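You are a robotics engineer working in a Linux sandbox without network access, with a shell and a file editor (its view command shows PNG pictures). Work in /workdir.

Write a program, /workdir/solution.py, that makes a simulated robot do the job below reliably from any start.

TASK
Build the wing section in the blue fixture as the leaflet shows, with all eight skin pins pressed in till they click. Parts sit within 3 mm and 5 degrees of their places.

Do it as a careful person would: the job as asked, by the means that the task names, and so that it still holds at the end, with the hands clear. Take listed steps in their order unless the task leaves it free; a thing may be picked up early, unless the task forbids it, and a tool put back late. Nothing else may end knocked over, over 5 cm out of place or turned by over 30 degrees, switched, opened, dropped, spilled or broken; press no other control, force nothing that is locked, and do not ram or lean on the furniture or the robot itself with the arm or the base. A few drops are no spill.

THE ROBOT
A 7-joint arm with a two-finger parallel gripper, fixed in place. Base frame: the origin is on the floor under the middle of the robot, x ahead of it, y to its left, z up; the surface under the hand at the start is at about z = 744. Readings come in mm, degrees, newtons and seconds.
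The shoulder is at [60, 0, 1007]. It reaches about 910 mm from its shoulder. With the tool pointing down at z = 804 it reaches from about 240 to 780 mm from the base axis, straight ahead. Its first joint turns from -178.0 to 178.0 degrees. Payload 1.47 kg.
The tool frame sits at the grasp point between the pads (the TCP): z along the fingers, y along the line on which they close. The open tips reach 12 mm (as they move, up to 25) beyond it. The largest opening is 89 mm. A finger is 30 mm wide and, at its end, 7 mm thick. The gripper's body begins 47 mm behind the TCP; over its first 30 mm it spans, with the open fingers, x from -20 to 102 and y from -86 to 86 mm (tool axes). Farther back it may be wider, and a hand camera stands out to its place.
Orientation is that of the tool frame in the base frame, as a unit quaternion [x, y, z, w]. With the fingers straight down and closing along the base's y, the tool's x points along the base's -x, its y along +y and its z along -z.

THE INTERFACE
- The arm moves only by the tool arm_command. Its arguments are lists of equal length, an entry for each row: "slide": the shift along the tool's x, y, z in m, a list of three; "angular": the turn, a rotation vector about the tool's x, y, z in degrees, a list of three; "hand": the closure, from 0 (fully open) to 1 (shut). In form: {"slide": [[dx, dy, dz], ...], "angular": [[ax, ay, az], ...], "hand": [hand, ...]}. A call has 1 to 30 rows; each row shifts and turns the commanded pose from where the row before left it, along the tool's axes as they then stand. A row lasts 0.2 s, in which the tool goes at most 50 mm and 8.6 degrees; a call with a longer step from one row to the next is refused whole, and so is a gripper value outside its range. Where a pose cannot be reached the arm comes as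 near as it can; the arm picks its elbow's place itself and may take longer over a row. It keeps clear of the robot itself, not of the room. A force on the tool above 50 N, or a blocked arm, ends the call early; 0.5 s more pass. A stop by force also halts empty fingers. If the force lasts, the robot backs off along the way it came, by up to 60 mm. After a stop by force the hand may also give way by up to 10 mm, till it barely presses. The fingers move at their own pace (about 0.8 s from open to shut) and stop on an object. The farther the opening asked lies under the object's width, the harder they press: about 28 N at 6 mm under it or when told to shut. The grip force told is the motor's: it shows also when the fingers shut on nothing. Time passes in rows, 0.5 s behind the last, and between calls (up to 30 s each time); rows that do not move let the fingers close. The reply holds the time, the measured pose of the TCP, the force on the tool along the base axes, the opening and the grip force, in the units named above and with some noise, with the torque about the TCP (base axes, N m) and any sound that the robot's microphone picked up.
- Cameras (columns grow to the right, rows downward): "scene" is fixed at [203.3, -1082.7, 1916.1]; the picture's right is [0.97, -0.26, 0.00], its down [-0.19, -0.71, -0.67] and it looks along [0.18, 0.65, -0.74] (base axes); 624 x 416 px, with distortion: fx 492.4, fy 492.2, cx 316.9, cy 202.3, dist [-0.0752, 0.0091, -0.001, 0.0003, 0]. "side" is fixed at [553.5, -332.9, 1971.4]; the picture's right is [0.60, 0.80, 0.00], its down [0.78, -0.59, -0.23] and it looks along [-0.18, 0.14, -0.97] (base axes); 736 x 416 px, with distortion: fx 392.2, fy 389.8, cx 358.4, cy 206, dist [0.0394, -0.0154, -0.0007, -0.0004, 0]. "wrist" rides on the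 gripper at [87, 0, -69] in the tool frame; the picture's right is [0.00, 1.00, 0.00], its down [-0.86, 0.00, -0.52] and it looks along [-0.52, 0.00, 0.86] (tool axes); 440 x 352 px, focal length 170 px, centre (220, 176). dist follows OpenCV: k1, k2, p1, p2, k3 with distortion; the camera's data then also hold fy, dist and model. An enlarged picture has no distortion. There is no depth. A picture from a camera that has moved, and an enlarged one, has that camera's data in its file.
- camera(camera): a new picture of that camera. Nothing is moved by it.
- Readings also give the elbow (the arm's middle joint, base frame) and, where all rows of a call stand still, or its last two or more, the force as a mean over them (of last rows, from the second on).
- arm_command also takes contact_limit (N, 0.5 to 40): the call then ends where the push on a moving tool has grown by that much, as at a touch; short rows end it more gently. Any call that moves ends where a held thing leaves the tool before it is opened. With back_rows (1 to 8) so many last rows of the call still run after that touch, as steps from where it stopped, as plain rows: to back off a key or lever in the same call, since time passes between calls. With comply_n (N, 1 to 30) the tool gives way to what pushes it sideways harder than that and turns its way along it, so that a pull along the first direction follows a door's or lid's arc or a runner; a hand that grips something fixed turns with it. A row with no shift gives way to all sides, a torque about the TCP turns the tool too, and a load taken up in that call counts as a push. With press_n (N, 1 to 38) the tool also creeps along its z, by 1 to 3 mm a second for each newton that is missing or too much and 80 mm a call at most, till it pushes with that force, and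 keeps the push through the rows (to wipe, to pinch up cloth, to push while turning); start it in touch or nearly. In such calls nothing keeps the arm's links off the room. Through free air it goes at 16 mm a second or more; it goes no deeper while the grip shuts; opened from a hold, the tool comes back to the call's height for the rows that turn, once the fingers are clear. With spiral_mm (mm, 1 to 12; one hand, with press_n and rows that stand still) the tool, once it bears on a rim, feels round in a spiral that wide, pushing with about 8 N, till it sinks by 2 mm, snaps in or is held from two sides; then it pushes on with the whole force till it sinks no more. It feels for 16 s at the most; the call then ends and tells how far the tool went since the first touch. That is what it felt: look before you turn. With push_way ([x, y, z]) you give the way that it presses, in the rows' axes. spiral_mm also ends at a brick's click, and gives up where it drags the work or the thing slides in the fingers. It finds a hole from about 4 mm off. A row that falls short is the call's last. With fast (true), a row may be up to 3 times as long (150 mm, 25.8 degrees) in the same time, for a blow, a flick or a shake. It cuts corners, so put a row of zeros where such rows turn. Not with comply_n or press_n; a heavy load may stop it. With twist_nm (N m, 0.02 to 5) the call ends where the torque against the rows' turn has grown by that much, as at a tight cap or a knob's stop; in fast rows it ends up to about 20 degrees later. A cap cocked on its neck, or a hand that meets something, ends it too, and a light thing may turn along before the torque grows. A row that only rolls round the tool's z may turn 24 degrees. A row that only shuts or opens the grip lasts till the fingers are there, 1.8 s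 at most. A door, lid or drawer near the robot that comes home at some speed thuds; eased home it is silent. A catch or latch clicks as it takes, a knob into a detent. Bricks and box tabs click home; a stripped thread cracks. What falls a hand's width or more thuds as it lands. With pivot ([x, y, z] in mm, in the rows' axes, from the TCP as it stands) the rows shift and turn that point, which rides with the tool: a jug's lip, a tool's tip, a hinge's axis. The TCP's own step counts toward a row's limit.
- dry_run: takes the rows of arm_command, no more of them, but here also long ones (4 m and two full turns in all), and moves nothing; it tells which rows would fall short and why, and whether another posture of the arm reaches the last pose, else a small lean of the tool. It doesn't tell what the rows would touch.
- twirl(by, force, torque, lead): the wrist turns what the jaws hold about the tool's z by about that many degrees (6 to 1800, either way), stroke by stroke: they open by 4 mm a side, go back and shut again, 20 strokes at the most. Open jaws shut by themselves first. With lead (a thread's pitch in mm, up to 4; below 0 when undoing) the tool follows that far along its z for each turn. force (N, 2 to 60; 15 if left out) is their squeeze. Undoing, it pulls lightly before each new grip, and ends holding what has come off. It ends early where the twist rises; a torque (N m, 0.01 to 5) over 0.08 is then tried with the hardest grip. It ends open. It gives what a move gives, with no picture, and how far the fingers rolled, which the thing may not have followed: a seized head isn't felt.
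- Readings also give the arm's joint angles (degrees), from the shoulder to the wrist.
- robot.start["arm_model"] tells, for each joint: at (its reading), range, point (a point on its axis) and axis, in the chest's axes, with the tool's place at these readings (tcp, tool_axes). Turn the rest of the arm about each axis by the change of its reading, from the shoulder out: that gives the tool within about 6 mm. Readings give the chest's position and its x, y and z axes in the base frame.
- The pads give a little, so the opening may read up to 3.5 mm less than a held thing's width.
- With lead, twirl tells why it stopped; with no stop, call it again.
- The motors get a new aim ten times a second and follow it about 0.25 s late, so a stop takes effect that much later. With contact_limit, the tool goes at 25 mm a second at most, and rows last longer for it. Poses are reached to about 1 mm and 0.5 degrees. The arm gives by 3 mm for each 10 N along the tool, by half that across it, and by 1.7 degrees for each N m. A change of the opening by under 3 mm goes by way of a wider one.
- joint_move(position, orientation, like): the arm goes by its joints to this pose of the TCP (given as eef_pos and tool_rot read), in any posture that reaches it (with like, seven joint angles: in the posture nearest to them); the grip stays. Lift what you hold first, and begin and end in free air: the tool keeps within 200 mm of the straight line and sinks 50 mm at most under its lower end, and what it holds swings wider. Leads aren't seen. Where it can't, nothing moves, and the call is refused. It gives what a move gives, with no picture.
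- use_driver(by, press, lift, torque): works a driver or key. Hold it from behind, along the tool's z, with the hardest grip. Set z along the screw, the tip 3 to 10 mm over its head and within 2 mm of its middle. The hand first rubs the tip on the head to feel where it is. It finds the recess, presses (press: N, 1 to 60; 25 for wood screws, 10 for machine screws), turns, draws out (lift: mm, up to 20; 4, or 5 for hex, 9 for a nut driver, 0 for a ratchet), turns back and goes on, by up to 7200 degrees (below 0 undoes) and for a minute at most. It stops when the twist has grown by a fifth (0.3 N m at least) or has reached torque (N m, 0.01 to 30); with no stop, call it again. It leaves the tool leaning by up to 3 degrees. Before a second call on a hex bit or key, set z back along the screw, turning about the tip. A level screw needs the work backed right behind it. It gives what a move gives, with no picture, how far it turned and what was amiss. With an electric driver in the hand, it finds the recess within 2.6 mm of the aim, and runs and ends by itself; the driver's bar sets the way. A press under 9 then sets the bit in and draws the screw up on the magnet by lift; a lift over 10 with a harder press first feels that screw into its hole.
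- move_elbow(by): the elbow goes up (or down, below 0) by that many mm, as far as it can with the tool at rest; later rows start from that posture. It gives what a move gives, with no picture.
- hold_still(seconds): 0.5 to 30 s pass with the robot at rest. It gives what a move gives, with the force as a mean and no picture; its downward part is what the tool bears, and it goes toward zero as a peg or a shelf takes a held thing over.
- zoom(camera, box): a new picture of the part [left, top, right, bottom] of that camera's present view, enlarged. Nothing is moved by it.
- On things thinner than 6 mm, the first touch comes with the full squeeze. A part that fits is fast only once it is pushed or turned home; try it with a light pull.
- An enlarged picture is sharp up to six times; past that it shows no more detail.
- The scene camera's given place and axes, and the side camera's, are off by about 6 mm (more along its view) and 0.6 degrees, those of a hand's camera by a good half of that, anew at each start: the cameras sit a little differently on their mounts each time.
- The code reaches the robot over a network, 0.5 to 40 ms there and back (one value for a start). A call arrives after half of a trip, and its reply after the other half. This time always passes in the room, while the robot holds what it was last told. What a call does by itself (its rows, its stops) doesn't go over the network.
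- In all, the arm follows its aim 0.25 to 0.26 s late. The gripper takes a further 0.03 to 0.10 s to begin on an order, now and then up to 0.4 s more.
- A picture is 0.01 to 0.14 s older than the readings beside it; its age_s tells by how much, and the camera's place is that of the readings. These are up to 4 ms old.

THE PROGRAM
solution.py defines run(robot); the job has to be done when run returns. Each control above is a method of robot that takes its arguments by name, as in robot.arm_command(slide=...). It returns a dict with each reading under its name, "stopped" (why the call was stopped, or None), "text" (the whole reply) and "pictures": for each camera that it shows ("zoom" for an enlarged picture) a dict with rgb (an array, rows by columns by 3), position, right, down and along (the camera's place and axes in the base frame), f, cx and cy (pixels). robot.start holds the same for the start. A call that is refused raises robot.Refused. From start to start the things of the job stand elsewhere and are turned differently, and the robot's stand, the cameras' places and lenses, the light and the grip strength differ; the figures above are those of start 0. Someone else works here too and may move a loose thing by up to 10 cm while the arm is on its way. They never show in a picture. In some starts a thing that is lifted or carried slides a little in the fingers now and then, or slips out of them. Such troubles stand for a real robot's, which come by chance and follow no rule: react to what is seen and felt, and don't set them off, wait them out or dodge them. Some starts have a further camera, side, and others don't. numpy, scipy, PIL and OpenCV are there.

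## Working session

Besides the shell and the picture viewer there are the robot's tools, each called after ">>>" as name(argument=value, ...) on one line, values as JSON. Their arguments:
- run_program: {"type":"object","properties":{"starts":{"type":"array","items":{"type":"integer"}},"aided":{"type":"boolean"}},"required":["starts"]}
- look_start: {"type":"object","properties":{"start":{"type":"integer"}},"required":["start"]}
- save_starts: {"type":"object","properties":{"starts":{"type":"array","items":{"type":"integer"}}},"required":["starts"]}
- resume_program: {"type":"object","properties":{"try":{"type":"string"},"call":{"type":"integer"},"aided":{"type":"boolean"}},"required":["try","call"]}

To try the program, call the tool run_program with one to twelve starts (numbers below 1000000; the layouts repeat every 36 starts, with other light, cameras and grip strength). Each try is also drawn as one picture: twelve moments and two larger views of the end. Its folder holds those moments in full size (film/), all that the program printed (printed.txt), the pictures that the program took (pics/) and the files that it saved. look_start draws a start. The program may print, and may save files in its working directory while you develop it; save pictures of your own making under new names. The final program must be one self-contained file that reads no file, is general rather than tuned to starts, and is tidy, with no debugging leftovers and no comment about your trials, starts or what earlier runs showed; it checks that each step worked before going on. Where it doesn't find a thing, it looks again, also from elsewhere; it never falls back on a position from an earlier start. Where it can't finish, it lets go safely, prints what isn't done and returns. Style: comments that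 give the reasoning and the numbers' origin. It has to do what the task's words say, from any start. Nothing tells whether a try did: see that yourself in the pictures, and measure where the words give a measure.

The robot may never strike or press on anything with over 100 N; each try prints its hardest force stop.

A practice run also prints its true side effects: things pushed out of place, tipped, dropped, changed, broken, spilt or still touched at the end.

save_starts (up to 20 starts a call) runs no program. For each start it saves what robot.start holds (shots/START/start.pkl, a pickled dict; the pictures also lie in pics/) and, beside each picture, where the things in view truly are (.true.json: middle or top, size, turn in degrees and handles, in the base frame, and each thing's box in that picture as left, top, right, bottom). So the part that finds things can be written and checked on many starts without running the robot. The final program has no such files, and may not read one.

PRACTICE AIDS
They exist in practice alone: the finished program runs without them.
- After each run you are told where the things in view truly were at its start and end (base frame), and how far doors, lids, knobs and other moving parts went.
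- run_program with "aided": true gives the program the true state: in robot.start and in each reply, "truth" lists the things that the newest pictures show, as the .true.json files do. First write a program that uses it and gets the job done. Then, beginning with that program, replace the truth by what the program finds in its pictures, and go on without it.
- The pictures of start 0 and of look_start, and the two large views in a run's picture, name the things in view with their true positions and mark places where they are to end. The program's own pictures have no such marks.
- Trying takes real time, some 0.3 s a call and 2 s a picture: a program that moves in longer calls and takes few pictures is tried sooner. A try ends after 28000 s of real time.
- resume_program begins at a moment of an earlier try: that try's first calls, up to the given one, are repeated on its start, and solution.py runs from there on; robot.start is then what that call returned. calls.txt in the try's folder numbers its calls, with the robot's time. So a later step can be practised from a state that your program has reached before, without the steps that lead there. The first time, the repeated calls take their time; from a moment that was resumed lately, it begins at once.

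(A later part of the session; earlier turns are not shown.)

```bash
cd /workdir; sed -n 1,330p src/60_job.py
```

```text
# ---------------------------------------------------------------- the job

LOOK_HEIGHT = 110  # from this far over its grip the camera sees a whole part
CARRY = 85  # a carried part's underside goes this high over the fixture's plate: 20 over the dowels
TOUCH = 8  # N; ends a descent, well under the 16 N at which a part slides in the fingers
HOME = 4.5  # the guides stop a misplaced part 7 mm or more above its seat; its height in the hand is good to 3
MOST_TRIES, MOST_SETBACKS = 70, 12  # the 18 parts take 18 tries if all goes well
MOST_GRASPS = 10  # a part that has been taken so often is moved about no more
STEEPEST = 63  # degrees from the vertical; a flatter hand scrapes the bench, and a flatter part is pushed away, not stood up
# Where to try next when a part lands on its guides; their chamfers catch about 2 mm.
FEEL = [(0, 0), (0, 0), (1.5, 0), (-1.5, 0), (0, 1.5), (0, -1.5)]


def way_up(T):
    """The steepest way for a hand at T that keeps a part between its open fingers."""
    return unit((0, 0, 1) - T[2, 1] * T[:3, 1])


class Grasp:
    """A plan for one part: the grip, the opening, the way up from there, and the pose to bring it to."""

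    def __init__(self, part, grip, opening, up, run_up, cost):
        self.part, self.grip, self.opening, self.up, self.run_up, self.cost = part, grip, opening, up, run_up, cost
        self.goal = self.purpose = None  # "seat", "stand" (a slot to take it from afresh) or "aside" (on the bench)
        self.outcome = None  # how a part that is put aside will come to rest

    def above(self, distance):
        """The tool's pose on its way to the grip. It comes straight down but for the run-up, which saves reach."""
        slanted = min(distance, self.run_up)
        return pose(slanted * self.up) @ shift(z=distance - slanted) @ self.part.T @ self.grip.start


class Job:
    def __init__(self, robot):
        self.robot = robot
        self.arm = Arm(robot)
        self.scene = Scene(robot, self.arm)
        self.width = 0  # of the held part between the pads
        self.setbacks = 0
        self.blocked = []  # poses that the hand could not get down to

    def is_blocked(self, T):
        return any(norm(offset(T, other)) < 4 for other in self.blocked)

    # ---- getting about

    def travel(self, goal):
        """Go by the joints to a pose in free air, by way of a point further in or higher up if something is in the way."""
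        arm, scene = self.arm, self.scene
        q_goal = arm.posture(goal)
        if q_goal is None:
            raise Setback("a pose is out of reach")
        route = [(goal, q_goal)]
        if scene.bench is not None:
            relief, points = scene.relief(scene.bench, 700), hand_points(np.eye(4), arm.gap)[::3]
            if scene.held:
                points = np.vstack([points, apply(scene.grip, scene.held.kind.shape.points[::2])])

            def room(legs):
                stops = [arm.joints] + [q for _, q in legs]
                return min(relief.room(apply(arm.forward(a + s * (b - a))[0], points), 12)
                           for a, b in zip(stops, stops[1:]) for s in np.linspace(0, 1, 14)[1:-1])

            middle, best = arm.forward((arm.joints + q_goal) / 2)[0], room(route)
            for inward, up in ((0, 50), (80, 20), (80, 90), (160, 40), (160, 140), (100, 220), (220, 240)):
                if best > 8:
                    break
                via = pose(-inward * arm.outward(middle[:3, 3]) + (0, 0, up)) @ middle
                if arm.reaches(via):
                    detour = [(via, arm.posture(via)), (goal, q_goal)]
                    if room(detour) > best:
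                        route, best = detour, room(detour)
            if len(route) > 1 or best < 8: devlog('route', len(route), best)  #DEV
        devdrop(self, 'travel', route)  #DEV
        for T, q in route:
            arm.swing(T, q)
            if arm.stopped:
                raise Setback("stopped on the way: " + arm.stopped)

    def look(self, target, distance, yaw, pitch):
        """Take the camera to a viewpoint, or to the nearest one that the arm reaches with room to spare (if any)."""
        arm, scene = self.arm, self.scene
        T = scene.viewpoint(target, distance, yaw, pitch)
        relief = scene.stand is not None and scene.relief(scene.bench, 700)
        for inward, up in sorted(((i, u) for i in range(-180, 400, 30) for u in (0, 50, 100, 160)), key=norm):
            at = pose(-inward * arm.outward(T[:3, 3]) + (0, 0, up)) @ T
            if arm.reaches(at) and (not relief or relief.room(hand_points(at, arm.gap), 20) > 25):
                return self.travel(at)

    # ---- finding things

    def find_fixture(self):
        """The start's pictures give places to look at; failing those, the camera sweeps the space in front of the robot."""
        scene, arm = self.scene, self.arm
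        views = [View(picture) for picture in self.robot.start["pictures"].values()]
        places = [T[:3, 3] for T in scene.fixture_guesses(views, (400, 0), 650, 2)]
        places = [p for p in places if 250 < norm(p[:2]) < 850]
        places += [apply(turn("z", a), (480, 0, BENCH_Z)) for a in (0, 45, -45, 90, -90)]
        arm.fingers(0)  # shut fingers hide least
        for place in places:
            self.look(place, 420, heading(arm.outward(place)), 12)
            view = scene.picture()
            scene.fixture = scene.confirm_fixture(view, place)
            if scene.fixture is not None:
                return view
        raise GiveUp("the blue fixture is nowhere to be seen")

    def survey(self):
        """Look the bench over from above the stand's top, then the fixture from close by, and list the parts."""
        scene = self.scene
        views = [self.find_fixture()]
        F, yaw = scene.fixture, heading(scene.fixture[:, 0])
        for y in (420, 200, -200, -420):
            self.look(apply(F, (110, y, -12)), 440, yaw, 16)
            views += [scene.picture(), scene.picture(apply(F, [(-180, y, 0), (220, y, 0)]))]
        scene.calibrate(views)
        scene.find_bench(views)
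        scene.find_stand(views)
        for turned, pitch in ((0, 15), (90, -13), (-90, -13), (0, -13)):
            self.look(apply(scene.fixture, (10, 0, 0)), 290, yaw + turned, pitch)
            views.append(scene.picture(apply(scene.fixture, FIXTURE.corners)))
        if scene.calibrate(views) < 0.7:
            raise GiveUp("the fixture doesn't match its pictures well enough to work on")
        scene.find_holders(views)
        scene.find_loose(views)
        for x, y in ((0, -400), (0, 420), (280, -400), (280, 420), (-60, -200), (-60, 200)):
            if scene.missing():
                self.look(apply(F, (x, y, -12)), 400, yaw, 5 + x / 12)
                views += [scene.picture(), scene.picture(apply(F, [(x - 180, y, 0), (x + 180, y, 0)]))]
                scene.find_bench(views)
                scene.find_holders(views)
                scene.find_loose(views)
        if scene.missing():
            raise GiveUp("not found: " + ", ".join(scene.missing()))

    def views_of(self, target, distance, radius):
        """Pictures of a spot from four sides, each some 30 degrees off the vertical where the arm allows."""
        yaw, views = heading(self.arm.outward(target)), []
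        around = target + radius * np.array([(1, 0, 0), (-1, 0, 0), (0, 1, 0), (0, -1, 0)])
        for turned, pitch in ((70, -12), (0, -10), (0, 30), (-70, -12)):
            self.look(target, distance, yaw + turned, pitch)
            views.append(self.scene.picture(around))
        return views

    def overview(self):
        """Pictures that together show each place on the bench at least twice."""
        bench, views = self.scene.bench, []
        for x, y in ((-40, -450), (200, -450), (200, -150), (-40, -150), (-40, 150), (200, 150), (200, 450), (-40, 450)):
            self.look(apply(bench, (x, y, 0)), 400, heading(bench[:, 0]), 5 + x / 12)
            views.append(self.scene.picture())
        return views

    def hunt(self, part):
        """Search for a lost part: where it was last known, then all over the bench; and measure it from close by."""
        scene, kind = self.scene, part.kind
        self.arm.fingers(0)
        radius = 50 if kind is PIN else 150
        for everywhere in (False, True):
            if everywhere:
                score, T = scene.locate(part, self.overview(), scene.extent, 4, [part.T, part.rest])
            else:
                x, y = np.clip(apply(inv(scene.bench), part.middle())[:2], scene.extent[::2], scene.extent[1::2])
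                views = self.views_of(apply(scene.bench, (x, y, 20)), 330, radius + 100)
                score, T = scene.locate(part, views, square(x, y, 240), 3, [part.T, part.rest])
            for leeway in (25, np.inf):  # close-ups that were aimed beside it are taken again
                if score < 0.3:
                    break
                aim = apply(T, kind.middle)
                views = self.views_of(aim, 170 + radius / 2, max(radius, 90))
                region = square(*apply(inv(scene.bench), aim)[:2], radius)
                score, T = scene.locate(part, views, region, 2 if kind is PIN else 3, [T])
                devlog('hunt', kind.name, apply(inv(scene.fixture), T[:3, 3]), T[:3, 2], score); devtruth(self, part, T)  #DEV
                if score > kind.proof and norm(apply(T, kind.middle) - aim) < leeway:
                    part.T, part.lost = T, False
                    if slant(T[:3, 2]) < 0.1 and kind not in (RIB, PIN):
                        part.rest = T
                    scene.check_neighbours(part, views)
                    scene.check_stand(part, views)
                    return
        print(f"A {kind.name} has gone astray and can't be found")
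        scene.parts.remove(part)

    # ---- taking a part

    def awkwardness(self, T):
        """A cost for a hand that is tilted, or turned away from the pose with its camera outward."""
        turned = heading(T[..., 0]) - heading(self.arm.outward(T[..., :3, 3]))
        return slant(-T[..., 2]) / 8 + abs((turned + 180) % 360 - 180) / 200

    def grasps(self, parts, grips):
        """All ways to take one of these parts for which the hand has room and reach, the best first."""
        arm, scene, options, ready = self.arm, self.scene, [], []

        @lru_cache(maxsize=None)
        def relief(part, *up):
            return scene.relief(frame_along(part.middle(), np.array(up)), 300)

        for part in parts:
            if part.askew() or not scene.covered(apply(part.T, part.kind.ridge), scene.strays()):
                poses = part.T @ np.reshape([(grip.start, grip.T) for grip in grips], (-1, 2, 4, 4))
                costs, leans = self.awkwardness(poses[:, 0]), slant(-poses[..., 2]).max(1)
                options += [(cost + grip.cost + 3 * part.tried.count(grip.cost), part, grip)
                            for cost, grip, lean in zip(costs, grips, leans) if lean < STEEPEST]
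        for cost, part, grip in sorted(options, key=lambda option: option[0]):
            while ready and ready[0].cost <= cost:
                yield ready.pop(0)
            T = part.T @ grip.start
            if not arm.stretches_to(T) or self.is_blocked(T):
                continue
            up = unit(np.round(25 * way_up(T)) / 25)  # rounded, so that like grips share a relief
            # (opening to spare, room beside the fingers, cost): a finger's place is good to 1.5 mm.
            for spare, margin, penalty in ((14, 5, 0), (10, 3, 0.5), (7, 2, 1.5), (5, 1, 3.5)):
                opening = min(grip.span + spare, FULL_GAP) if grip.width else 0
                if relief(part, *up).room(hand_points(T, opening), margin) > 0.5:
                    for run_up in (60, 40, 20):
                        grasp = Grasp(part, grip, opening, up, run_up, cost + penalty)
                        if (all(arm.reaches(grasp.above(distance)) for distance in (LOOK_HEIGHT, run_up, 0))
                                and relief(part, 0, 0, 1).room(hand_points(grasp.above(run_up), opening), margin) > 0.5):
                            ready = sorted(ready + [grasp], key=lambda grasp: grasp.cost)
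                            break
                    break
        yield from ready

    def targets(self, part, seat):
        """Where a part may be set in upright, as (pose, relief round it, cost, purpose).

        Its seat, unless a stray part lies there; and for a rib that has fallen or is in the way, the rack's free slots.
        """
        scene, kind = self.scene, part.kind
        places = [] if seat is None else [(seat, 0, "seat", scene.strays())]
        if kind is RIB and (part.askew() or seat is None):
            places += [(scene.rack @ slot @ way, 3, "stand", scene.parts)
                       for slot in SLOTS for way in (np.eye(4), shift(20) @ turn("z", 180))]
        return [(T, scene.relief(level(T), 260, [part]), cost, purpose) for T, cost, purpose, others in places
                if not scene.covered(apply(T, kind.ridge - (0, 0, kind.top)), [p for p in others if p is not part])]

    def plan(self, targets):
        """The best way to take a part so that the hand also has room at one of that part's targets."""
        arm, best, best_cost = self.arm, None, np.inf
        parts = [part for part in targets if targets[part]]
        for grasp in self.grasps(parts, parts[0].kind.grips) if parts else []:
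            if grasp.cost >= best_cost:
                break
            kind = grasp.part.kind
            for (target, relief, extra, purpose), same in product(targets[grasp.part], kind.turns):
                there = target @ same @ grasp.grip.T
                short = self.shortfall(relief, there, grasp.grip.width)
                cost = grasp.cost + extra + (short > 0) + self.awkwardness(there) / 2
                if (short <= kind.early and cost < best_cost and not self.is_blocked(there)
                        and arm.reaches(there) and arm.reaches(shift(z=70) @ there)):
                    best, best_cost, grasp.goal, grasp.purpose = grasp, cost, target @ same, purpose
        return best

    def places_for(self, grasp):
        """Where a part might be moved to, near places first: the poses that it passes, and how it comes to rest."""
        scene, part, kind = self.scene, grasp.part, grasp.part.kind
        if grasp.grip.drag:
            # Out of a gap between two things there is only a narrow fan of ways, along the part's length.
            fan = np.array([0, 3, -3, 8, -8])
            all_round = heading(part.T[:, 0]) + np.r_[fan, 180 + fan, 30:180:30, 210:360:30]
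            ways = all_round if grasp.grip.width else grasp.grip.way + fan
            for distance, way in product((30, 60, 100, 150, 220, 300), ways):
                path = [pose(s * turn("z", way)[:3, 0]) @ part.T for s in range(5, distance + 1, 5)]
                yield path, path[-1]
            return
        flat = scene.laid_flat(kind, turn("x", 90) if grasp.grip.topple else part.T)
        held = flat = turn("z", -heading(flat[:, kind.axis])) @ shift(*-apply(flat, kind.middle)[:2], -scene.bench[2, 3]) @ flat
        if grasp.grip.topple:  # let go on its top edge and 35 degrees off the vertical, it falls on its side
            edge = shift(y=apply(flat, (0, 0, kind.top))[1])
            held = edge @ turn("x", 55) @ inv(edge) @ flat
        elif kind is RIB and abs(flat[2, 1]) > 0.9:  # on its side: across the rack's teeth, a finger gets under its edge
            for y, yaw in product((-60, 60, -45, 45, -25, 25, 0), (0, 180)):
                T = scene.rack @ shift(10, y, TEETH_TOP) @ turn("z", yaw) @ flat
                yield [T], T
        elif kind is SPAR and abs(flat[2, 1]) > 0.9:
            # Let go with its middle 6 mm beyond the rack's edge, it tips off, top up: it stands, or leans there at 45 degrees.
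            held = flat = turn("z", 90 - heading(flat[:, 2])) @ flat
            landing = [(x, y, -TEETH_TOP) for x in range(-120, 121, 20) for y in range(-40, 0, 5)]
            for x, side in product((10, 40, -20, 52, -32), (180, 0)):
                edge = scene.rack @ shift(x) @ turn("z", side) @ shift(0, -84, TEETH_TOP)
                if not scene.covered(apply(edge, landing), [p for p in scene.parts if p is not part and p.seat is None]):
                    yield [edge @ shift(0, -6) @ flat], edge @ turn("x", 45) @ shift(0, -12.4) @ flat
        x0, x1, y0, y1 = scene.extent
        spots = np.random.default_rng(0).uniform((x0, y0, 0, 0), (x1, y1, 360, 500), (20000, 4))  # x, y, heading, luck
        distance = norm(spots[:, :2] - apply(inv(scene.bench), part.middle())[:2], axis=1)
        for x, y, yaw, _ in spots[np.argsort(distance + spots[:, 3])]:
            spot = scene.bench @ shift(x, y) @ turn("z", yaw)
            yield [spot @ held], spot @ flat

    def moves(self, part):
        """The ways to move a part that have room and reach: at most 60 for each of the best holds, near ones first."""
        arm, scene, kind = self.arm, self.scene, part.kind
        relief = scene.relief(scene.bench, 700, [part])

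        def feasible(grasp):
            body = np.vstack([kind.shape.points, hand_points(grasp.grip.T, grasp.opening)])
            for path, outcome in self.places_for(grasp):
                T = path[-1] @ grasp.grip.T
                points = apply(outcome if grasp.grip.topple else path[-1], kind.shape.points[::3])
                if (scene.on_bench(points, 25) and (grasp.grip.drag or relief.room(points, 8) > -1)
                        and all(relief.room(apply(S, body), 0) > -1 for S in path)
                        and arm.reaches(T) and arm.reaches(shift(z=100) @ T)):
                    move = copy(grasp)
                    move.goal, move.outcome, move.purpose = path[-1], outcome, "aside"
                    yield move

        grips = kind.handles + (kind.grips if part.askew() or kind is SKIN else [])
        holds = [grasp for drag in (False, True)
                 for grasp in islice(self.grasps([part], [g for g in grips if g.drag == drag]), 4)]
        for grasp in chain(sorted(holds, key=lambda grasp: grasp.cost), self.grasps([part], pokes(part))):
            yield from islice(feasible(grasp), 60)

    def plan_aside(self, part, targets):
        """For a part that can't be taken as it lies: a way to move it to where it can be, or at least off the fixture."""
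        liftable = [grip for grip in part.kind.handles if not (grip.drag or grip.topple)]
        now, on_fixture, fallback = part.T, self.scene.on_fixture(part), None
        stuck = not any(self.grasps([part], liftable))  # then it is a step forward if it can be lifted afterwards
        for move in self.moves(part):
            part.T = move.outcome
            works = self.plan({part: targets}) or (stuck or move.grip.topple) and any(self.grasps([part], liftable))
            if on_fixture and not self.scene.on_fixture(part):
                fallback = fallback or move
            part.T = now
            if works:
                return move
        return fallback

    def options(self, kind, seat):
        """Grasps that get the job on (or None, where a plan fails), from the most direct to the last resort."""
        scene = self.scene
```

```bash
cd /workdir; sed -n 330,700p src/60_job.py
```

```text
        scene = self.scene
        loose = [p for p in scene.parts if p.kind is kind and p.seat is None]
        targets = {part: self.targets(part, seat) for part in loose}
        loose = [part for part in loose if targets[part] or part.askew()]
        movable = [p for p in scene.parts if len(p.tried) < MOST_GRASPS]
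        for askew in (True, False):  # a stray part goes first: more parts round it would only box it in
            group = [part for part in loose if part.askew() == askew]
            yield self.plan({part: targets[part] for part in group})
            yield from (self.plan_aside(part, targets[part]) for part in group if part in movable)
        for part in loose:  # what is in its way is moved first: a seated rib back to the rack, a loose part along the bench
            others = [p for p in movable if p is not part and scene.in_the_way(p, part)]
            yield self.plan({p: self.targets(p, None) for p in others if p.kind is kind is RIB and p.seat is not None})
            yield from (move for p in others if p.seat is None and p.kind in (SPAR, STRINGER, SKIN)
                        for move in self.moves(p) if not scene.in_the_way(Part(p.kind, move.outcome), part, 20))
        for part in loose:  # as far out of its corner as it will go, to take a new hold from there
            if part in movable:
                yield max(self.moves(part), key=lambda move: norm(move.outcome[:3, 3] - part.T[:3, 3]), default=None)

    def choose(self, kind, seat):
        grasp = next(filter(None, self.options(kind, seat)), None)
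        if grasp is None:
            raise GiveUp(f"there is no way to take the next {kind.name}")
        return grasp

    @staticmethod
    def shortfall(relief, T, width):
        """How far above the pose T the hand has to stop, to have room for letting go."""
        return max(0, 1.5 - relief.room(hand_points(T, width + 7), 2))

    def approach(self, wanted, seat):
        """Choose a grasp, hover over the part and measure it there; it may have been moved since it was last seen."""
        scene = self.scene
        for _ in range(3):
            grasp = self.choose(wanted, seat)
            part, kind = grasp.part, grasp.part.kind
            devgrasp(self, grasp)  #DEV
            self.travel(grasp.above(LOOK_HEIGHT))
            self.arm.fingers(grasp.opening)
            if part.askew():
                free, spread = BARELY, None
            else:
                free = {PIN: (3, 3, 0.3, 1, 1, 0), RIB: (10, 3, 0.3, 1.5, 0.1, 1)}.get(kind, ON_BENCH)
                spread = None if kind in (PIN, RIB) else (60, 10, 0, 0, 0, 3)
            T, score = scene.measure(part, part.T, level(part.T), [scene.portrait(kind, part.T)], free, spread)
            moved = norm(offset(part.T, T)[:3])
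            devlog('hover', kind.name, offset(part.T, T), score); devtruth(self, part, T)  #DEV
            if score < kind.proof + (-0.1 if part.askew() else 0.1):
                part.lost = True
                raise Setback(f"a {kind.name} is not where it was")
            part.rest, part.T = part.rest if part.askew() else T, T
            if moved < 3:
                return grasp
        raise Setback(f"the {kind.name}'s place is uncertain")

    def take(self, grasp):
        """Come down, grip, and see that the part is between the fingers as planned."""
        arm, scene, part, grip = self.arm, self.scene, grasp.part, grasp.grip
        try:
            part.seat, part.lost = None, True  # till it is known to be in the hand
            part.tried.append(grip.cost)
            arm.move(grasp.above(60))
            free = all(arm.move(grasp.above(distance), step=10, contact_limit=TOUCH) for distance in (grasp.run_up, 0))
            if not free and norm(offset(grasp.above(0), arm.T)[:3]) > 2.5:
                self.blocked.append(grasp.above(0))
                raise Setback(f"the fingers met something on the way down to a {part.kind.name}")
            if grip.sink and not arm.stopped:
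                arm.move(grasp.above(-grip.sink), step=1, contact_limit=3)
            if not grip.width:  # a poke: the part stays outside the fingers
                scene.held, scene.grip, self.width = part, inv(grip.T), 0
                return
            # The pads square the part up and centre it; only its shift and tilt between them stay as they were.
            slip = offset(grasp.above(0), arm.T) * (1, 0, 1, 0, 1, 0)
            if grip.span > grip.width:  # slowly, so that the part has time to turn
                arm.fingers(grip.width + 3, rows=round((grip.span - grip.width) / 4))
            arm.fingers(0)
            devlog('grasped', arm.gap, arm.force, slip)  #DEV
            if abs(arm.gap - grip.width) > PAD_GIVE:
                raise Setback(f"the fingers shut to {arm.gap} mm, not on the {part.kind.name}")
            scene.held, scene.grip, self.width = part, inv(grip.T @ nudge(slip)), grip.width
            if self.measure_hold() > (10 if grip.span == grip.width else 25):
                raise Setback(f"the {part.kind.name} does not lie between the fingers as planned")
        except Setback:
            scene.held = None
            arm.fingers(grasp.opening)
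            for distance in (grasp.run_up, LOOK_HEIGHT):
                if grasp.above(distance)[2, 3] > arm.aim[2, 3]:
                    arm.move(grasp.above(distance))
            raise
        part.T, part.lost = arm.T @ scene.grip, False

    def lift(self, grasp):
        arm = self.arm
        arm.move(pose(15 * grasp.up) @ arm.aim, step=8)
        self.check_hold()
        if grasp.part.kind is PIN:
            self.glide(grasp.goal[:3, 3])
        arm.rise(self.climb(arm.aim))
        devdrop(self, 'lift')  #DEV
        self.check_hold()

    def glide(self, toward):
        """Carry the held part low over the bench as far as there is room: a pin that falls from higher up bounces away."""
        arm, scene = self.arm, self.scene
        arm.rise(8, step=8)
        devdrop(self, 'socket')  #DEV
        relief = scene.relief(scene.bench, 700)
        points = np.vstack([hand_points(arm.aim, self.width), apply(arm.aim @ scene.grip, scene.held.kind.shape.points)])[::2]
        line, move = (toward - arm.aim[:3, 3]) * (1, 1, 0), np.zeros(3)
        for s in range(10, int(norm(line)), 10):
            step = s * unit(line)
            if relief.room(points + step, 4 if s < 100 else 35) < 3 or not arm.stretches_to(pose(step) @ arm.aim):
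                break
            move = step
        devlog('glide', move, norm(line)); devdrop(self, 'glide', move)  #DEV
        if not arm.move(pose(move) @ arm.aim, step=30):
            raise Setback("stopped on the way: " + arm.stopped)

    def move_aside(self, grasp):
        """Drag or carry the held part to its goal on the bench."""
        arm, scene, part = self.arm, self.scene, grasp.part
        if grasp.grip.drag:
            arm.move(pose(grasp.goal[:3, 3] - part.T[:3, 3] + (0, 0, 1)) @ arm.aim, step=5, contact_limit=15)
        else:
            self.lift(grasp)
            self.carry_over(grasp.goal)
            if arm.move(shift(z=12) @ grasp.goal @ inv(scene.grip), step=12, contact_limit=TOUCH):
                arm.rise(-25, step=3, contact_limit=4)
        self.let_go()
        part.T, part.lost = grasp.outcome, True

    def climb(self, T):
        """How far the tool must rise from T for the held part to clear the work. Pins stand 40 mm over the skin."""
        scene = self.scene
        lowest = min(apply(T @ scene.grip, scene.held.kind.shape.points)[:, 2].min(), hand_points(T, self.width)[:, 2].min())
        return max(15, scene.fixture[2, 3] + CARRY + 20 * (scene.held.kind is PIN) - lowest)

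    def holding(self):
        return self.arm.gap > max(self.width - PAD_GIVE, 1.5)

    def check_hold(self):
        if not self.holding():
            raise Setback(f"the {self.scene.held.kind.name} slipped out of the fingers")

    def measure_hold(self, in_the_open=False):
        """See how the part sits in the fingers; tell by how many mm that has changed. Low down it may be hidden."""
        scene, kind, before = self.scene, self.scene.held.kind, self.scene.grip
        self.check_hold()
        grip, score = scene.in_fingers()
        devlog('hold', offset(shift(z=18), grip @ inv(before) @ shift(z=18)), score); devtruth(self, scene.held, self.arm.T @ grip)  #DEV
        if score > kind.proof - 0.15:  # the pads cover some of its edges
            scene.grip = grip
        elif in_the_open:
            raise Setback(f"the {kind.name} can't be made out in the fingers")
        return norm(apply(scene.grip, kind.middle) - apply(before, kind.middle))

    # ---- setting it in

    def carry_over(self, target):
        home = target @ inv(self.scene.grip)
        self.travel(shift(z=self.climb(home)) @ home)
        self.measure_hold(in_the_open=True)

    def lower(self, target):
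        """Bring the held part down into its guides, feeling about where it lands on them. Tells whether it got in."""
        arm, scene, kind = self.arm, self.scene, self.scene.held.kind
        relief = scene.relief(level(target), 260)
        self.carry_over(target)
        arm.snapped = False
        for dx, dy in FEEL:
            home = target @ shift(dx, dy) @ inv(scene.grip)
            short = self.shortfall(relief, home, self.width)
            arm.move(shift(z=kind.lead + 7) @ home, step=12, contact_limit=TOUCH)  # it may slip and stand in the fingers' way
            self.check_hold()
            arm.move(shift(z=short or -4) @ home, step=4, contact_limit=TOUCH)
            self.check_hold()
            if arm.stopped == SHORT:
                break
            if kind is PIN and not short and offset(target, arm.T @ scene.grip)[2] < 7:
                for _ in range(2):  # its last 3 mm take about 10 N, and the snap itself may end a push
                    arm.move(shift(z=-8) @ home, step=2, contact_limit=14)
                    devlog('push', offset(target, arm.T @ scene.grip), arm.force, bool(arm.stopped))  #DEV
                    if arm.force[2] > 8:
                        break
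            if arm.snapped and kind is PIN:
                return True
            self.measure_hold()
            d = offset(target, arm.T @ scene.grip)
            devlog('in', (dx, dy), d, 'short', short, arm.force, bool(arm.stopped))  #DEV
            if d[2] < min(short, kind.early) + HOME and slant((arm.T @ scene.grip)[:3, 2]) < (10 if kind is PIN else 3):
                return True
            arm.move(shift(z=kind.lead + 7) @ home, step=6)
            self.measure_hold()
        return False

    def let_go(self):
        arm, scene = self.arm, self.scene
        scene.held.T = arm.T @ scene.grip
        arm.fingers(self.width + 7)
        scene.held = None
        arm.move(pose(30 * way_up(arm.aim)) @ arm.aim, step=8)
        arm.rise(max(15, scene.fixture[2, 3] + 130 - hand_points(arm.aim, arm.gap)[:, 2].min()))

    def press(self, part, point, floor, force):
        """Push a point of a part down to the height `floor` with the shut finger tips. Tells how far above it they stop.

        The aim goes no deeper than the arm gives under that force (0.3 mm for each N), so a late stop does no harm.
        """
        arm = self.arm
        arm.fingers(0)
        poses = [level(part.T) @ turn("z", a) @ fingers_down() for a in (0, 180)]
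        T = pose(point - part.T[:3, 3]) @ min(poses, key=self.awkwardness)
        self.travel(shift(z=45) @ T)
        arm.move(shift(z=8) @ T, step=12, contact_limit=TOUCH)
        arm.move(shift(z=floor - point[2] - 0.3 * force - 1) @ T, step=3, contact_limit=force)
        devlog('press', offset(T, arm.T), arm.force, bool(arm.stopped))  #DEV
        height = apply(arm.T, (0, 0, tip_depth(0)))[2] - floor
        arm.move(shift(z=70) @ T, step=15)
        return height

    def inspect(self, part, seat):
        """Look at a part in its seat from aside, where its height shows. Gives its offset, or None if it isn't there."""
        arm, scene, kind = self.arm, self.scene, part.kind
        arm.fingers(0)
        if kind is PIN:
            self.look(apply(seat, kind.middle), 170, heading(arm.outward(seat[:3, 3])), -15)
        else:
            poses = [seat @ turn("z", a) @ shift(0, y, 130) @ fingers_down() for a in (0, 180) for y in (-100, 100)]
            relief = scene.relief(scene.bench, 400)
            poses = [T for T in poses if arm.reaches(T) and relief.room(hand_points(T, 0), 20) > 25]
            self.travel(min(poses, key=lambda T: abs(arm.posture(T) - arm.joints).max()))
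        free = (0.7, 0.7, 4, 2, 2, 0) if kind is PIN else (2, 0.5, 5, 1, 3, 0.3)
        part.T, score = scene.measure(part, seat, seat, [scene.portrait(kind, seat)], free, (4, 1, 20, 0, 8, 0))
        d = offset(seat, part.T)
        devlog('seated', kind.name, d, score); devtruth(self, part)  #DEV
        return d if score > kind.proof and norm(d[:2]) < 3 and d[2] > -4 else None

    def push_home(self, part, seat):
        """See that a part that is in its guides is right down, and push it where it is not."""
        kind, felt = part.kind, np.inf
        for pushes in range(4):
            d = self.inspect(part, seat)
            if d is None:
                break
            part.clicked |= self.arm.snapped
            height = min(d[2], abs(felt) - 0.5)  # by sight or by touch; either is good to about 1 mm
            # A pin that hasn't clicked stands 3 mm high. A pitch of 1 degree lifts the end of a long part by 2 mm.
            if (height < 1 and (part.clicked or pushes > 1)) if kind is PIN else height + 2 * abs(d[4]) < 2.5:
                part.T = part.seat = part.rest = seat
                self.arm.snapped = False
                return
            along = 0 if kind is PIN else np.clip(-20 * d[4], -45, 45)
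            point = apply(part.T, (along, 35 * (kind is SKIN), kind.top))
            felt = self.press(part, point, seat[2, 3] + kind.top, 20 + 5 * pushes if kind is PIN else 15)
        part.lost = True
        raise Setback(f"the {kind.name} does not sit in its place")

    def tidy_up(self):
        """After a setback: put a part that is still held back where it was taken, or else note where it fell."""
        arm, part = self.arm, self.scene.held
        if part is None:
            return
        if self.holding():
            try:
                arm.rise(self.climb(arm.aim))
                (self.carry_over if part.askew() else self.lower)(part.T)
            except Setback as why:
                print(f"It can't be put back: {why}")
        if self.holding():
            arm.rise(-200, step=10, contact_limit=4)  # never let go in the air
        self.let_go()
        part.lost = True

    def fit_in(self, kind, seat):
        """Do the next thing that it takes to fill this seat."""
        scene = self.scene
        for _ in range(3):  # a search may show that a neighbour has moved too
            for part in [p for p in scene.parts if p.lost]:
                self.hunt(part)
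        loose = [(p, seat @ same) for p in scene.parts if p.kind is kind and p.seat is None for same in kind.turns]
        if not loose:
            raise GiveUp(f"there is no {kind.name} left")
        part, there = min(loose, key=lambda pair: norm(offset(pair[1], pair[0].T)))
        d = offset(there, part.T)
        if norm(d[:2]) > 3 or slant(part.T[:3, 2]) > 8 or d[2] > kind.lead - 2:  # none stands in the seat's guides yet
            grasp = self.approach(kind, seat)
            for stray in scene.strays():  # it may lean on the part that is taken now
                close = norm(stray.middle() - grasp.part.middle()) < 2.5 * kind.shape.points.max()
                stray.lost |= close and stray is not grasp.part
            self.take(grasp)
            if grasp.purpose == "aside":
                return self.move_aside(grasp)
            part, there = grasp.part, grasp.goal
            self.lift(grasp)
            if not self.lower(there):
                self.blocked.append(there @ grasp.grip.T)
                if kind is SPAR and len(self.open_seats(SPAR)) == 2:  # till a spar holds them, the ribs can lean
                    self.doubt(RIB)
                raise Setback(f"the {kind.name} won't go into its place")
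            self.let_go()
            if grasp.purpose == "stand":
                part.T = part.rest = there
                return
        self.push_home(part, there)

    def doubt(self, kind):
        """Have the seated parts of this kind inspected again."""
        for part in self.scene.parts:
            if part.kind is kind:
                part.seat = None

    def open_seats(self, kind):
        filled = [part.seat[:3, 3] for part in self.scene.parts if part.kind is kind and part.seat is not None]
        seats = [self.scene.fixture @ seat for seat in kind.seats]
        return [seat for seat in seats if not any(norm(seat[:3, 3] - p) < 5 for p in filled)]

    def build(self):
        """Fill the seats in the leaflet's order. After a setback the layer is checked again before it is covered."""
        self.survey()
        shaken = set()
        for _ in range(MOST_TRIES):
            kind = next((kind for kind in STEPS if self.open_seats(kind) or kind in shaken), None)
            if kind is None:
                return
            if devstop(self, kind): return  #DEV
            if not self.open_seats(kind):
                shaken.remove(kind)
                self.doubt(kind)
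            try:
                self.fit_in(kind, self.open_seats(kind)[0])
            except Setback as why:
                print(f"Trying again: {why}")
                devlog('SETBACK', why)  #DEV
                self.setbacks += 1
                self.tidy_up()
                if self.setbacks > MOST_SETBACKS:
                    raise GiveUp("too much has gone wrong") from why
                shaken.add(kind)
        raise GiveUp("the work makes no headway")

    def leave(self):
        """Put down what is still held, and take the hand up and away from the work."""
        self.tidy_up()
        self.arm.rise(80, contact_limit=15)

    def undone(self):
        seated = [part.kind for part in self.scene.parts if part.seat is not None]
        return [f"{len(kind.seats) - seated.count(kind)} x {kind.name}"
                for kind in STEPS if seated.count(kind) < len(kind.seats)]


def run(robot):
    job = Job(robot)
    try:
        job.build()
    except Exception as why:  # whatever it is, the hand must not be left holding something over the work
        print(f"Stopping: {why}")
        devraise()  #DEV
    job.leave()
    undone = job.undone()
    print("Not in place: " + ", ".join(undone) if undone else "The wing section is built and all eight pins are home.")
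```

```bash
cd /workdir; cat src/30_vision.py
```

```text
# ---------------------------------------------------------------- pictures

WOOD = np.array([0.20, -0.26])  # the bench top's ln(R/G) and ln(B/G) under neutral light


def ramp(x, lo, hi):
    return np.clip((x - lo) / (hi - lo), 0, 1)


def sample(image, uv):
    """The image at picture coordinates (pixel middles lie at whole numbers plus a half)."""
    at = (uv - 0.5).astype(np.float32)
    return cv2.remap(image, at[..., 0], at[..., 1], cv2.INTER_LINEAR, borderMode=cv2.BORDER_REPLICATE)


class Camera:
    """A camera at the pose T (x right, y down, z along the view)."""

    def __init__(self, T, f, centre, w, h, dist=None):
        self.T, self.f, self.centre, self.w, self.h, self.dist = T, f, np.array(centre), w, h, dist
        self.xs, self.ys = (np.arange(w) + 0.5 - centre[0]) / f, (np.arange(h)[:, None] + 0.5 - centre[1]) / f

    def pixels(self, Q):
        """Picture coordinates of points in the camera's frame."""
        xy = Q[..., :2] / np.maximum(Q[..., 2:], 1e-3)
        if self.dist is not None:
            r2 = np.minimum(np.sum(xy ** 2, -1, keepdims=True), 1.5)
            xy = xy * (1 + self.dist[0] * r2 + self.dist[1] * r2 ** 2)
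        return self.centre + self.f * xy

    def project(self, points):
        return self.pixels(apply(inv(self.T), points))

    def inside(self, uv, rim=0):
        return np.all((uv > rim) & (uv < np.array([self.w, self.h]) - rim), axis=-1)

    def on_level(self, uv, z):
        """Where the sight lines through these pixels meet the height z."""
        xy = (np.asarray(uv, float) - self.centre) / self.f
        rays = np.concatenate([xy, np.ones_like(xy[..., :1])], -1) @ self.T[:3, :3].T
        return self.T[:3, 3] + rays * (z - self.T[2, 3]) / rays[..., 2:]

    def render(self, bodies):
        """For each pixel, 1 / depth of the nearest face of these (shape, pose), and that face's paint (or -1)."""
        near = np.zeros((self.h, self.w), np.float32)
        paint = np.full((self.h, self.w), -1, np.int8)
        size = (self.w, self.h)
        for shape, T in bodies:
            C, first = inv(self.T) @ T, shape.starts[:-1]
            corners, normals = apply(C, shape.corners), shape.normals @ C[:3, :3].T
            pixels, offsets = self.pixels(corners) - 0.5, np.sum(corners[first] * normals, 1)
            lo = np.clip(np.floor(np.minimum.reduceat(pixels, first)), 0, size).astype(int)
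            hi = np.clip(np.ceil(np.maximum.reduceat(pixels, first)) + 1, 0, size).astype(int)
            paints = shape.paints * ((shape.paints != PAINTS.index("polished")) | (shape.normals @ T[2, :3] > SKYWARD))
            nearest, farthest = np.minimum.reduceat(corners[:, 2], first), np.maximum.reduceat(corners[:, 2], first)
            facing = offsets < -0.005 * farthest  # a face that is seen edge-on has no depth to speak of
            for i in np.flatnonzero(facing & (farthest > 10) & np.all(hi > lo, 1)):
                (u0, v0), (u1, v1), uv = lo[i], hi[i], pixels[first[i]:shape.starts[i + 1]]
                if nearest[i] < 10:  # cut off what lies behind the lens
                    Q, cut = corners[first[i]:shape.starts[i + 1]], []
                    for p, q in zip(Q, np.roll(Q, -1, 0)):
                        cut += [p] if p[2] >= 10 else []
                        cut += [p + (q - p) * (10 - p[2]) / (q[2] - p[2])] if (p[2] >= 10) != (q[2] >= 10) else []
                    uv = self.pixels(np.array(cut)) - 0.5
                cover = np.zeros((v1 - v0, u1 - u0), np.uint8)
                cv2.fillPoly(cover, [((uv - lo[i]) * 16).astype(np.int32)], 1, shift=4)
                n = normals[i] / offsets[i]
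                value = np.minimum(n[0] * self.xs[u0:u1] + (n[1] * self.ys[v0:v1] + n[2]), 1 / max(nearest[i], 10)) * cover
                wins = value > near[v0:v1, u0:u1]
                near[v0:v1, u0:u1][wins] = value[wins]
                paint[v0:v1, u0:u1][wins] = paints[i]
        return near, paint


class View(Camera):
    """One picture with its camera."""

    def __init__(self, picture, cast=None):
        self.rgb = picture["rgb"].astype(np.float32)
        self.smooth = cv2.GaussianBlur(self.rgb, (0, 0), 0.6)
        axes = np.array([picture["right"], picture["down"], picture["along"]], float).T
        super().__init__(pose(picture["position"], Rotation.from_matrix(axes).as_matrix()), picture["f"],
                         (picture["cx"], picture["cy"]), self.rgb.shape[1], self.rgb.shape[0], picture.get("dist"))
        # Ratios of the channels do not change with shade or exposure; the 4 calms the grain in the dark.
        logs = np.log(self.smooth + 4)
        self.chroma = logs[..., [0, 2]] - logs[..., [1]]
        self.cast = self.wood_cast() if cast is None else cast
        self.hand = []  # (shape, pose) of the fingers and what they hold: they hide the scene
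        self.maps = {}
        self.last_hidden = None, None

    def wood_cast(self):
        """The camera's colour cast, from the bench top that fills much of every picture."""
        wood = (norm(self.chroma - WOOD, axis=2) < 0.15) & (self.smooth[..., 1] > 90)
        return np.median(self.chroma[wood], 0) - WOOD if wood.sum() > 2000 else np.zeros(2)

    def colour(self, name):
        """For each pixel, from 0 to 1, how much it looks like that material."""
        if name not in self.maps:
            a, b = np.moveaxis(self.chroma - self.cast, 2, 0)
            light = self.smooth.max(2)
            rules = {
                "blue": lambda: ramp(b - a, 0.15, 0.35) * ramp(b, 0.08, 0.2),
                "green": lambda: ramp(-a, -0.02, 0.06) * ramp(-b, 0.1, 0.25),
                "gold": lambda: ramp(-b - 0.8 * a, 0.2, 0.36) * ramp(a, -0.04, 0.04),
                "orange": lambda: ramp(a + 0.4 * b, 0.15, 0.26) * ramp(-b, 0.1, 0.22),
                "red": lambda: ramp(a, 0.35, 0.6) * ramp(b, -0.28, -0.16),
                "white": lambda: ramp(np.hypot(a, b), 0.22, 0.12) * ramp(light, 40, 70),
                "grey": lambda: ramp(b - a, -0.36, -0.24) * ramp(b - a, 0.35, 0.2) * ramp(a, -0.14, -0.08),
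                "wood": lambda: ramp(np.hypot(a - WOOD[0], b - WOOD[1]), 0.2, 0.1),
            }
            rules["polished"] = rules["grey"]
            self.maps[name] = (rules[name]() * ramp(light, 20, 35)).astype(np.float32)
        return self.maps[name]

    def hidden(self, others):
        """1 / depth of these bodies and the hand, grown by a pixel."""
        bodies = list(others) + self.hand
        key = self.T.tobytes(), [T.tobytes() for _, T in bodies]
        if key != self.last_hidden[0]:
            self.last_hidden = key, cv2.dilate(self.render(bodies)[0], np.ones((3, 3)))
        return self.last_hidden[1]

    def cover(self, shape, T, others):
        """Of the pixels where the shape should show: how many have its colour, and how many there are."""
        near, paint = self.render([(shape, T)])
        shows = cv2.erode((near > self.hidden(others)).astype(np.uint8), np.ones((2, 2))) > 0
        counts = np.zeros(2)
        for number in set(shape.paints) - {0}:
            own = shows & (paint == number)
            counts += (self.colour(PAINTS[number])[own] > 0.3).sum(), own.sum()
        return counts

    def evidence(self, colour, others):
        """Like colour(), but a neutral 0.5 where one of these bodies would look the same."""
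        pale = ("white", "grey", "polished")
        alike = [0] + [PAINTS.index(name) for name in (pale if colour in pale else (colour,))]
        explained = cv2.dilate(np.isin(self.render(others)[1], alike).astype(np.uint8), np.ones((5, 5))) > 0
        return np.where(explained, np.minimum(self.colour(colour), 0.5), self.colour(colour)).astype(np.float32)

    def edges(self, shape, T, hidden, reach):
        """Match the shape's visible edges to the picture, searching `reach` pixels to each side.

        Gives the points' numbers, their normals in the picture, the places found and a weight.
        A wide search trusts only outlines where the part's colour ends; a narrow one takes the
        steepest step of any kind, which lies on the edge without the bias of a colour threshold.
        """
        C = inv(self.T) @ T
        Q, outline, front1, front2, out = shape.outline(slice(None), C, self.T[2, :3])
        fine = reach <= 2.5
        uv = self.pixels(Q)
        wanted = (front1 != front2) | (front1 & front2 & shape.distinct) if fine else outline
        near = np.maximum(cv2.erode(self.render([(shape, T)])[0], np.ones((3, 3))), hidden)
        k = np.flatnonzero(wanted & (Q[:, 2] > 15) & self.inside(uv, 3))
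        k = k[near[uv[k, 1].astype(int), uv[k, 0].astype(int)] * (Q[k, 2] - 3) < 1]
        along = self.pixels(Q[k] + shape.tangents[k] @ C[:3, :3].T) - uv[k]
        keep = norm(along, axis=1) > 0.25 * self.f / Q[k, 2]  # an edge seen end-on has no direction
        k, along = k[keep], unit(along[keep])
        if not len(k):
            return k, along, along, np.zeros(0)
        normal = along[:, ::-1] * (1, -1)
        outward = self.pixels(Q[k] + out[k]) - uv[k]
        normal *= np.where(np.sum(normal * outward, 1) < 0, -1, 1)[:, None]
        s = np.arange(-reach - 2, reach + 2.01, 0.5)
        lines = uv[k, None] + s[:, None] * normal[:, None]
        if fine:
            profile = sample(self.smooth, lines)
            step = norm(profile[:, 5:-3] - profile[:, 3:-5], axis=2) / 25
        else:
            profile = np.zeros(lines.shape[:2], np.float32)
            for name in set(shape.colours[k]):
                own = shape.colours[k] == name
                profile[own] = sample(self.colour(name), lines[own])
            step = np.maximum(profile[:, :-8] + profile[:, 2:-6] - profile[:, 6:-2] - profile[:, 8:], 0)
        s = s[4:-4]
        best = np.argmax((step * (1 - 0.5 * (s / reach) ** 2))[:, 1:-1], 1) + 1
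        lo, top, hi = (step[np.arange(len(k)), best + i] for i in (-1, 0, 1))
        found = s[best] + 0.5 * np.clip((lo - hi) / np.minimum(2 * (lo - 2 * top + hi), -1e-6), -1, 1)
        weight = ramp(top, 0.25, 1.2) * (abs(best - len(s) // 2) < len(s) // 2 - 1)
        return k, normal, uv[k] + found[:, None] * normal, weight


BLOOM = 0.5  # pixels by which blur may fatten an outline; on a thin part that would pass for being nearer


def fit(shape, T, views, free, others=(), search=(10, 5, 2.5, 2.5), eye=None):
    """Move a shape's pose T till its edges lie on those in the views.

    free: how far it may plausibly be off, as a shift and a turn about its own axes (0: known).
    With eye (the same for the camera on its mount) the views' poses are corrected as well.
    Gives the pose, how well the pictures bear it out (0 to 1, by edges and colour), and the camera's correction.
    """
    prior = 1 / np.maximum(np.r_[free, np.zeros(6) if eye is None else eye, BLOOM], 1e-4) ** 2
    hidden = [v.hidden(others) for v in views]
    moved, E, share = np.zeros(13), np.eye(4), 0.0
    for reach in search:
        matches = [v.edges(shape, T, h, reach) for v, h in zip(views, hidden)]
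        weight = np.concatenate([m[3] for m in matches])
        if weight.sum() < 4:  # a mirroring part may show no outline of its own colour, yet have sharp edges
            continue
        for scale in (reach, reach / 2, reach / 4, reach / 6):
            rows, errors = [], []
            for v, (k, normal, found, _) in zip(views, matches):
                C = inv(v.T) @ T
                Q = apply(C, shape.points[k])
                g = v.f / Q[:, 2:] * np.c_[normal, -np.sum(normal * Q[:, :2], 1) / Q[:, 2]]
                h = g @ C[:3, :3]
                rim = np.sum(Q * (shape.n1[k] @ C[:3, :3].T), 1) * np.sum(Q * (shape.n2[k] @ C[:3, :3].T), 1) < 0
                rows.append(np.c_[h, np.radians(np.cross(shape.points[k], h)), -g, -np.radians(np.cross(Q, g)), rim])
                errors.append(np.sum(normal * (found - v.pixels(Q)), 1) - moved[12] * rim)
            J, e = np.vstack(rows), np.concatenate(errors)
            w = weight / (1 + (e / scale) ** 2) ** 2 / max(scale, 0.8) ** 2  # outliers lose their say
            d = np.linalg.solve(J.T @ (w[:, None] * J) + np.diag(prior), J.T @ (w * e) - prior * moved)
            moved += d
            T, E = T @ nudge(d[:6]), E @ nudge(d[6:12])
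            for v in views if eye is not None else []:
                v.T = v.T @ nudge(d[6:12])
        DEV['bloom'] = moved[12]  #DEV
        share = np.mean((abs(e) < 0.8) & (weight > 0.2))
    coloured, showing = sum(v.cover(shape, T, others) for v in views)
    return T, (share + coloured / max(showing, 30)) / 2 * (weight.sum() >= 4), E


def scan(shape, colour, guesses, spread, views, others, keep=1):
    """A random search round some guesses, for where a fit would start too far off. Gives the best poses.

    It looks for outlines with the part's colour on the inside and another outside, in ever smaller steps.
    spread: how far a guess may be off, as a shift and a turn about its own axes.
    """
    k = np.flatnonzero(shape.colours == colour)
    k = np.random.default_rng(0).permutation(k)[:160]
    maps = [(v, v.evidence(colour, others), v.hidden(others)) for v in views]

    def contrast(poses, width):
        total = 0
        for view, evidence, hidden in maps:
            Q, outline, _, _, out = shape.outline(k, inv(view.T) @ poses, view.T[2, :3])
            inner, outer = view.pixels(Q - 1.5 * out), view.pixels(Q + width * out)
            shows = view.inside(inner) & (Q[..., 2] > 15) & (sample(hidden, inner) * (Q[..., 2] - 2) < 1)
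            a, b = sample(evidence, inner), sample(evidence, outer)
            total = total + np.sum(shows * outline * (a - 0.5 + 0.5 * a * (1 - 2 * b)), 1)
        return total

    rng, best = np.random.default_rng(0), np.array(guesses)
    for scale in (1, 0.7, 0.5, 0.35, 0.25, 0.17, 0.12, 0.08, 0.05, 0.03):
        d = rng.uniform(-1, 1, (len(best), max(40, 400 // len(best)), 6)) * spread * scale
        d *= rng.random(d.shape) < 0.6  # steps in only some of the freedoms succeed more often
        d[:, 0] = 0
        poses = best[:, None] @ nudge(d)
        scores = contrast(poses.reshape(-1, 4, 4), 1.5 + 3 * scale).reshape(len(best), -1)
        order = np.argsort(-scores.max(1))[:max(keep, int(0.8 * len(best)))]
        best = poses[order, scores[order].argmax(1)]
    return best[:keep]


def unexplained(views, colour, others, grid, heights):
    """The blobs of points in space that have this colour from all sides and belong to none of the other bodies."""
    v, u = np.mgrid[:grid.h, :grid.w] + 0.5
    points = np.array([grid.on_level(np.stack([u, v], -1), z) for z in heights], np.float32).reshape(-1, grid.w, 3)
    yes, no = np.zeros((2,) + points.shape[:2], np.int8)
    for view in views:
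        Q = apply(inv(view.T), points)
        uv = view.pixels(Q)
        shows = view.inside(uv) & (Q[..., 2] > 15) & (sample(view.hidden(others), uv) * Q[..., 2] < 1)
        evidence = sample(cv2.dilate(view.evidence(colour, others), np.ones((2, 2))), uv)
        yes += shows & (evidence > 0.6)
        no += shows & (evidence < 0.3)
    solid = (yes >= 2) & (yes >= 4 * no)
    shape = len(heights), grid.h, grid.w
    labels = ndimage.label(ndimage.maximum_filter(solid.reshape(shape), 3))[0].reshape(solid.shape)[solid]
    weight = np.bincount(labels, (yes[solid] - no[solid] - 1.0) ** 2)
    return [points[solid][labels == i].astype(float) for i in np.argsort(-weight)[:3] if weight[i] > 12]


def level_map(views, colour, grid, z, known=()):
    """How much each cell of a level plane looks like that colour, as a mean over the views that see it.

    A thing at that height shows at the same cells in all views, others are smeared out. Closer views count more.
    """
    v, u = np.mgrid[:grid.h, :grid.w] + 0.5
    points = grid.on_level(np.stack([u, v], -1), z)
    total, seen = np.zeros((2, grid.h, grid.w), np.float32)
    for view in views:
        Q = apply(inv(view.T), points)
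        uv = view.pixels(Q)
        near = view.hidden(known)
        in_view = view.inside(uv) & (Q[..., 2] > 0) & (sample(near, uv) * Q[..., 2] < 1)
        weight = in_view * view.f ** 2 / np.sum(Q ** 2, -1)
        total += weight * sample(view.colour(colour) * (near == 0), uv)
        seen += weight
    return total / np.maximum(seen, 1e-6)


def best_places(field, grid, z, outline, count):
    """The poses at which this outline, turned about the vertical, best covers the field and little around it."""
    cell = grid.T[2, 3] / grid.f
    r = int(norm(outline, axis=1).max() / cell) + 7
    x, y, w, h = cv2.boundingRect((field > 0.1).astype(np.uint8))
    field = field[y:y + h + 1, x:x + w + 1]
    best, best_yaw = np.full(field.shape, -1, np.float32), np.zeros(field.shape)
    for yaw in np.arange(0, 180, min(15, 180 / r)):
        inner = np.zeros((2 * r + 1, 2 * r + 1), np.uint8)
        xy = outline @ turn("z", yaw)[:2, :2].T @ grid.T[:2, :2] / cell + r
        cv2.fillPoly(inner, [np.round(xy * 16).astype(np.int32)], 1, shift=4)
        around = cv2.dilate(inner, cv2.getStructuringElement(cv2.MORPH_ELLIPSE, (9, 9))) - inner
        kernel = (inner / inner.sum() - around / around.sum()).astype(np.float32)
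        score = cv2.filter2D(field, -1, kernel, borderType=cv2.BORDER_CONSTANT)
        best_yaw[score > best] = yaw
        best = np.maximum(best, score)
    places = []
    while len(places) < count and best.max() > 0.04:
        v, u = np.unravel_index(np.argmax(best), best.shape)
        T = pose(grid.on_level([x + u + 0.5, y + v + 0.5], z)) @ turn("z", best_yaw[v, u])
        places.append(T)
        uv = grid.project(apply(T, np.c_[outline, np.zeros(len(outline))])) - (x, y)
        cv2.fillPoly(best, [uv.astype(np.int32)], -1)
        cv2.polylines(best, [uv.astype(np.int32)], True, -1, 5)
    return places


def from_above(T, x0, x1, y0, y1, cell):
    """A camera so far overhead that its pixels are a square grid on this part of the level frame T."""
    far = 1e6
    w, h = int((x1 - x0) / cell), int((y1 - y0) / cell)
    return Camera(T @ shift((x0 + x1) / 2, (y0 + y1) / 2, far) @ turn("x", 180), far / cell, (w / 2, h / 2), w, h)


def square(x, y, half):
    return x - half, x + half, y - half, y + half


class Relief:
    """The heights of some bodies along the z axis of a frame: all that a hand can meet that comes down that way."""

    def __init__(self, bodies, frame, reach):
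        self.grid = from_above(np.eye(4), -reach, reach, -reach, reach, 1)
        self.to_frame, far = inv(frame), self.grid.T[2, 3]
        near = self.grid.render([(shape, self.to_frame @ T) for shape, T in bodies])[0].astype(float)
        self.grown = {0: (far - 1 / np.maximum(near, 0.5 / far)).astype(np.float32)}

    def room(self, points, margin):
        """How far these points could still sink with `margin` to spare sideways (below 0: they are too low)."""
        if margin not in self.grown:
            disc = cv2.getStructuringElement(cv2.MORPH_ELLIPSE, (2 * margin + 1,) * 2)
            self.grown[margin] = cv2.dilate(self.grown[0], disc)
        points = apply(self.to_frame, points)
        uv = np.clip(self.grid.centre + points[:, :2] * (1, -1), 0, self.grid.w - 1).astype(int)
        return np.min(points[:, 2] - self.grown[margin][uv[:, 1], uv[:, 0]])
```

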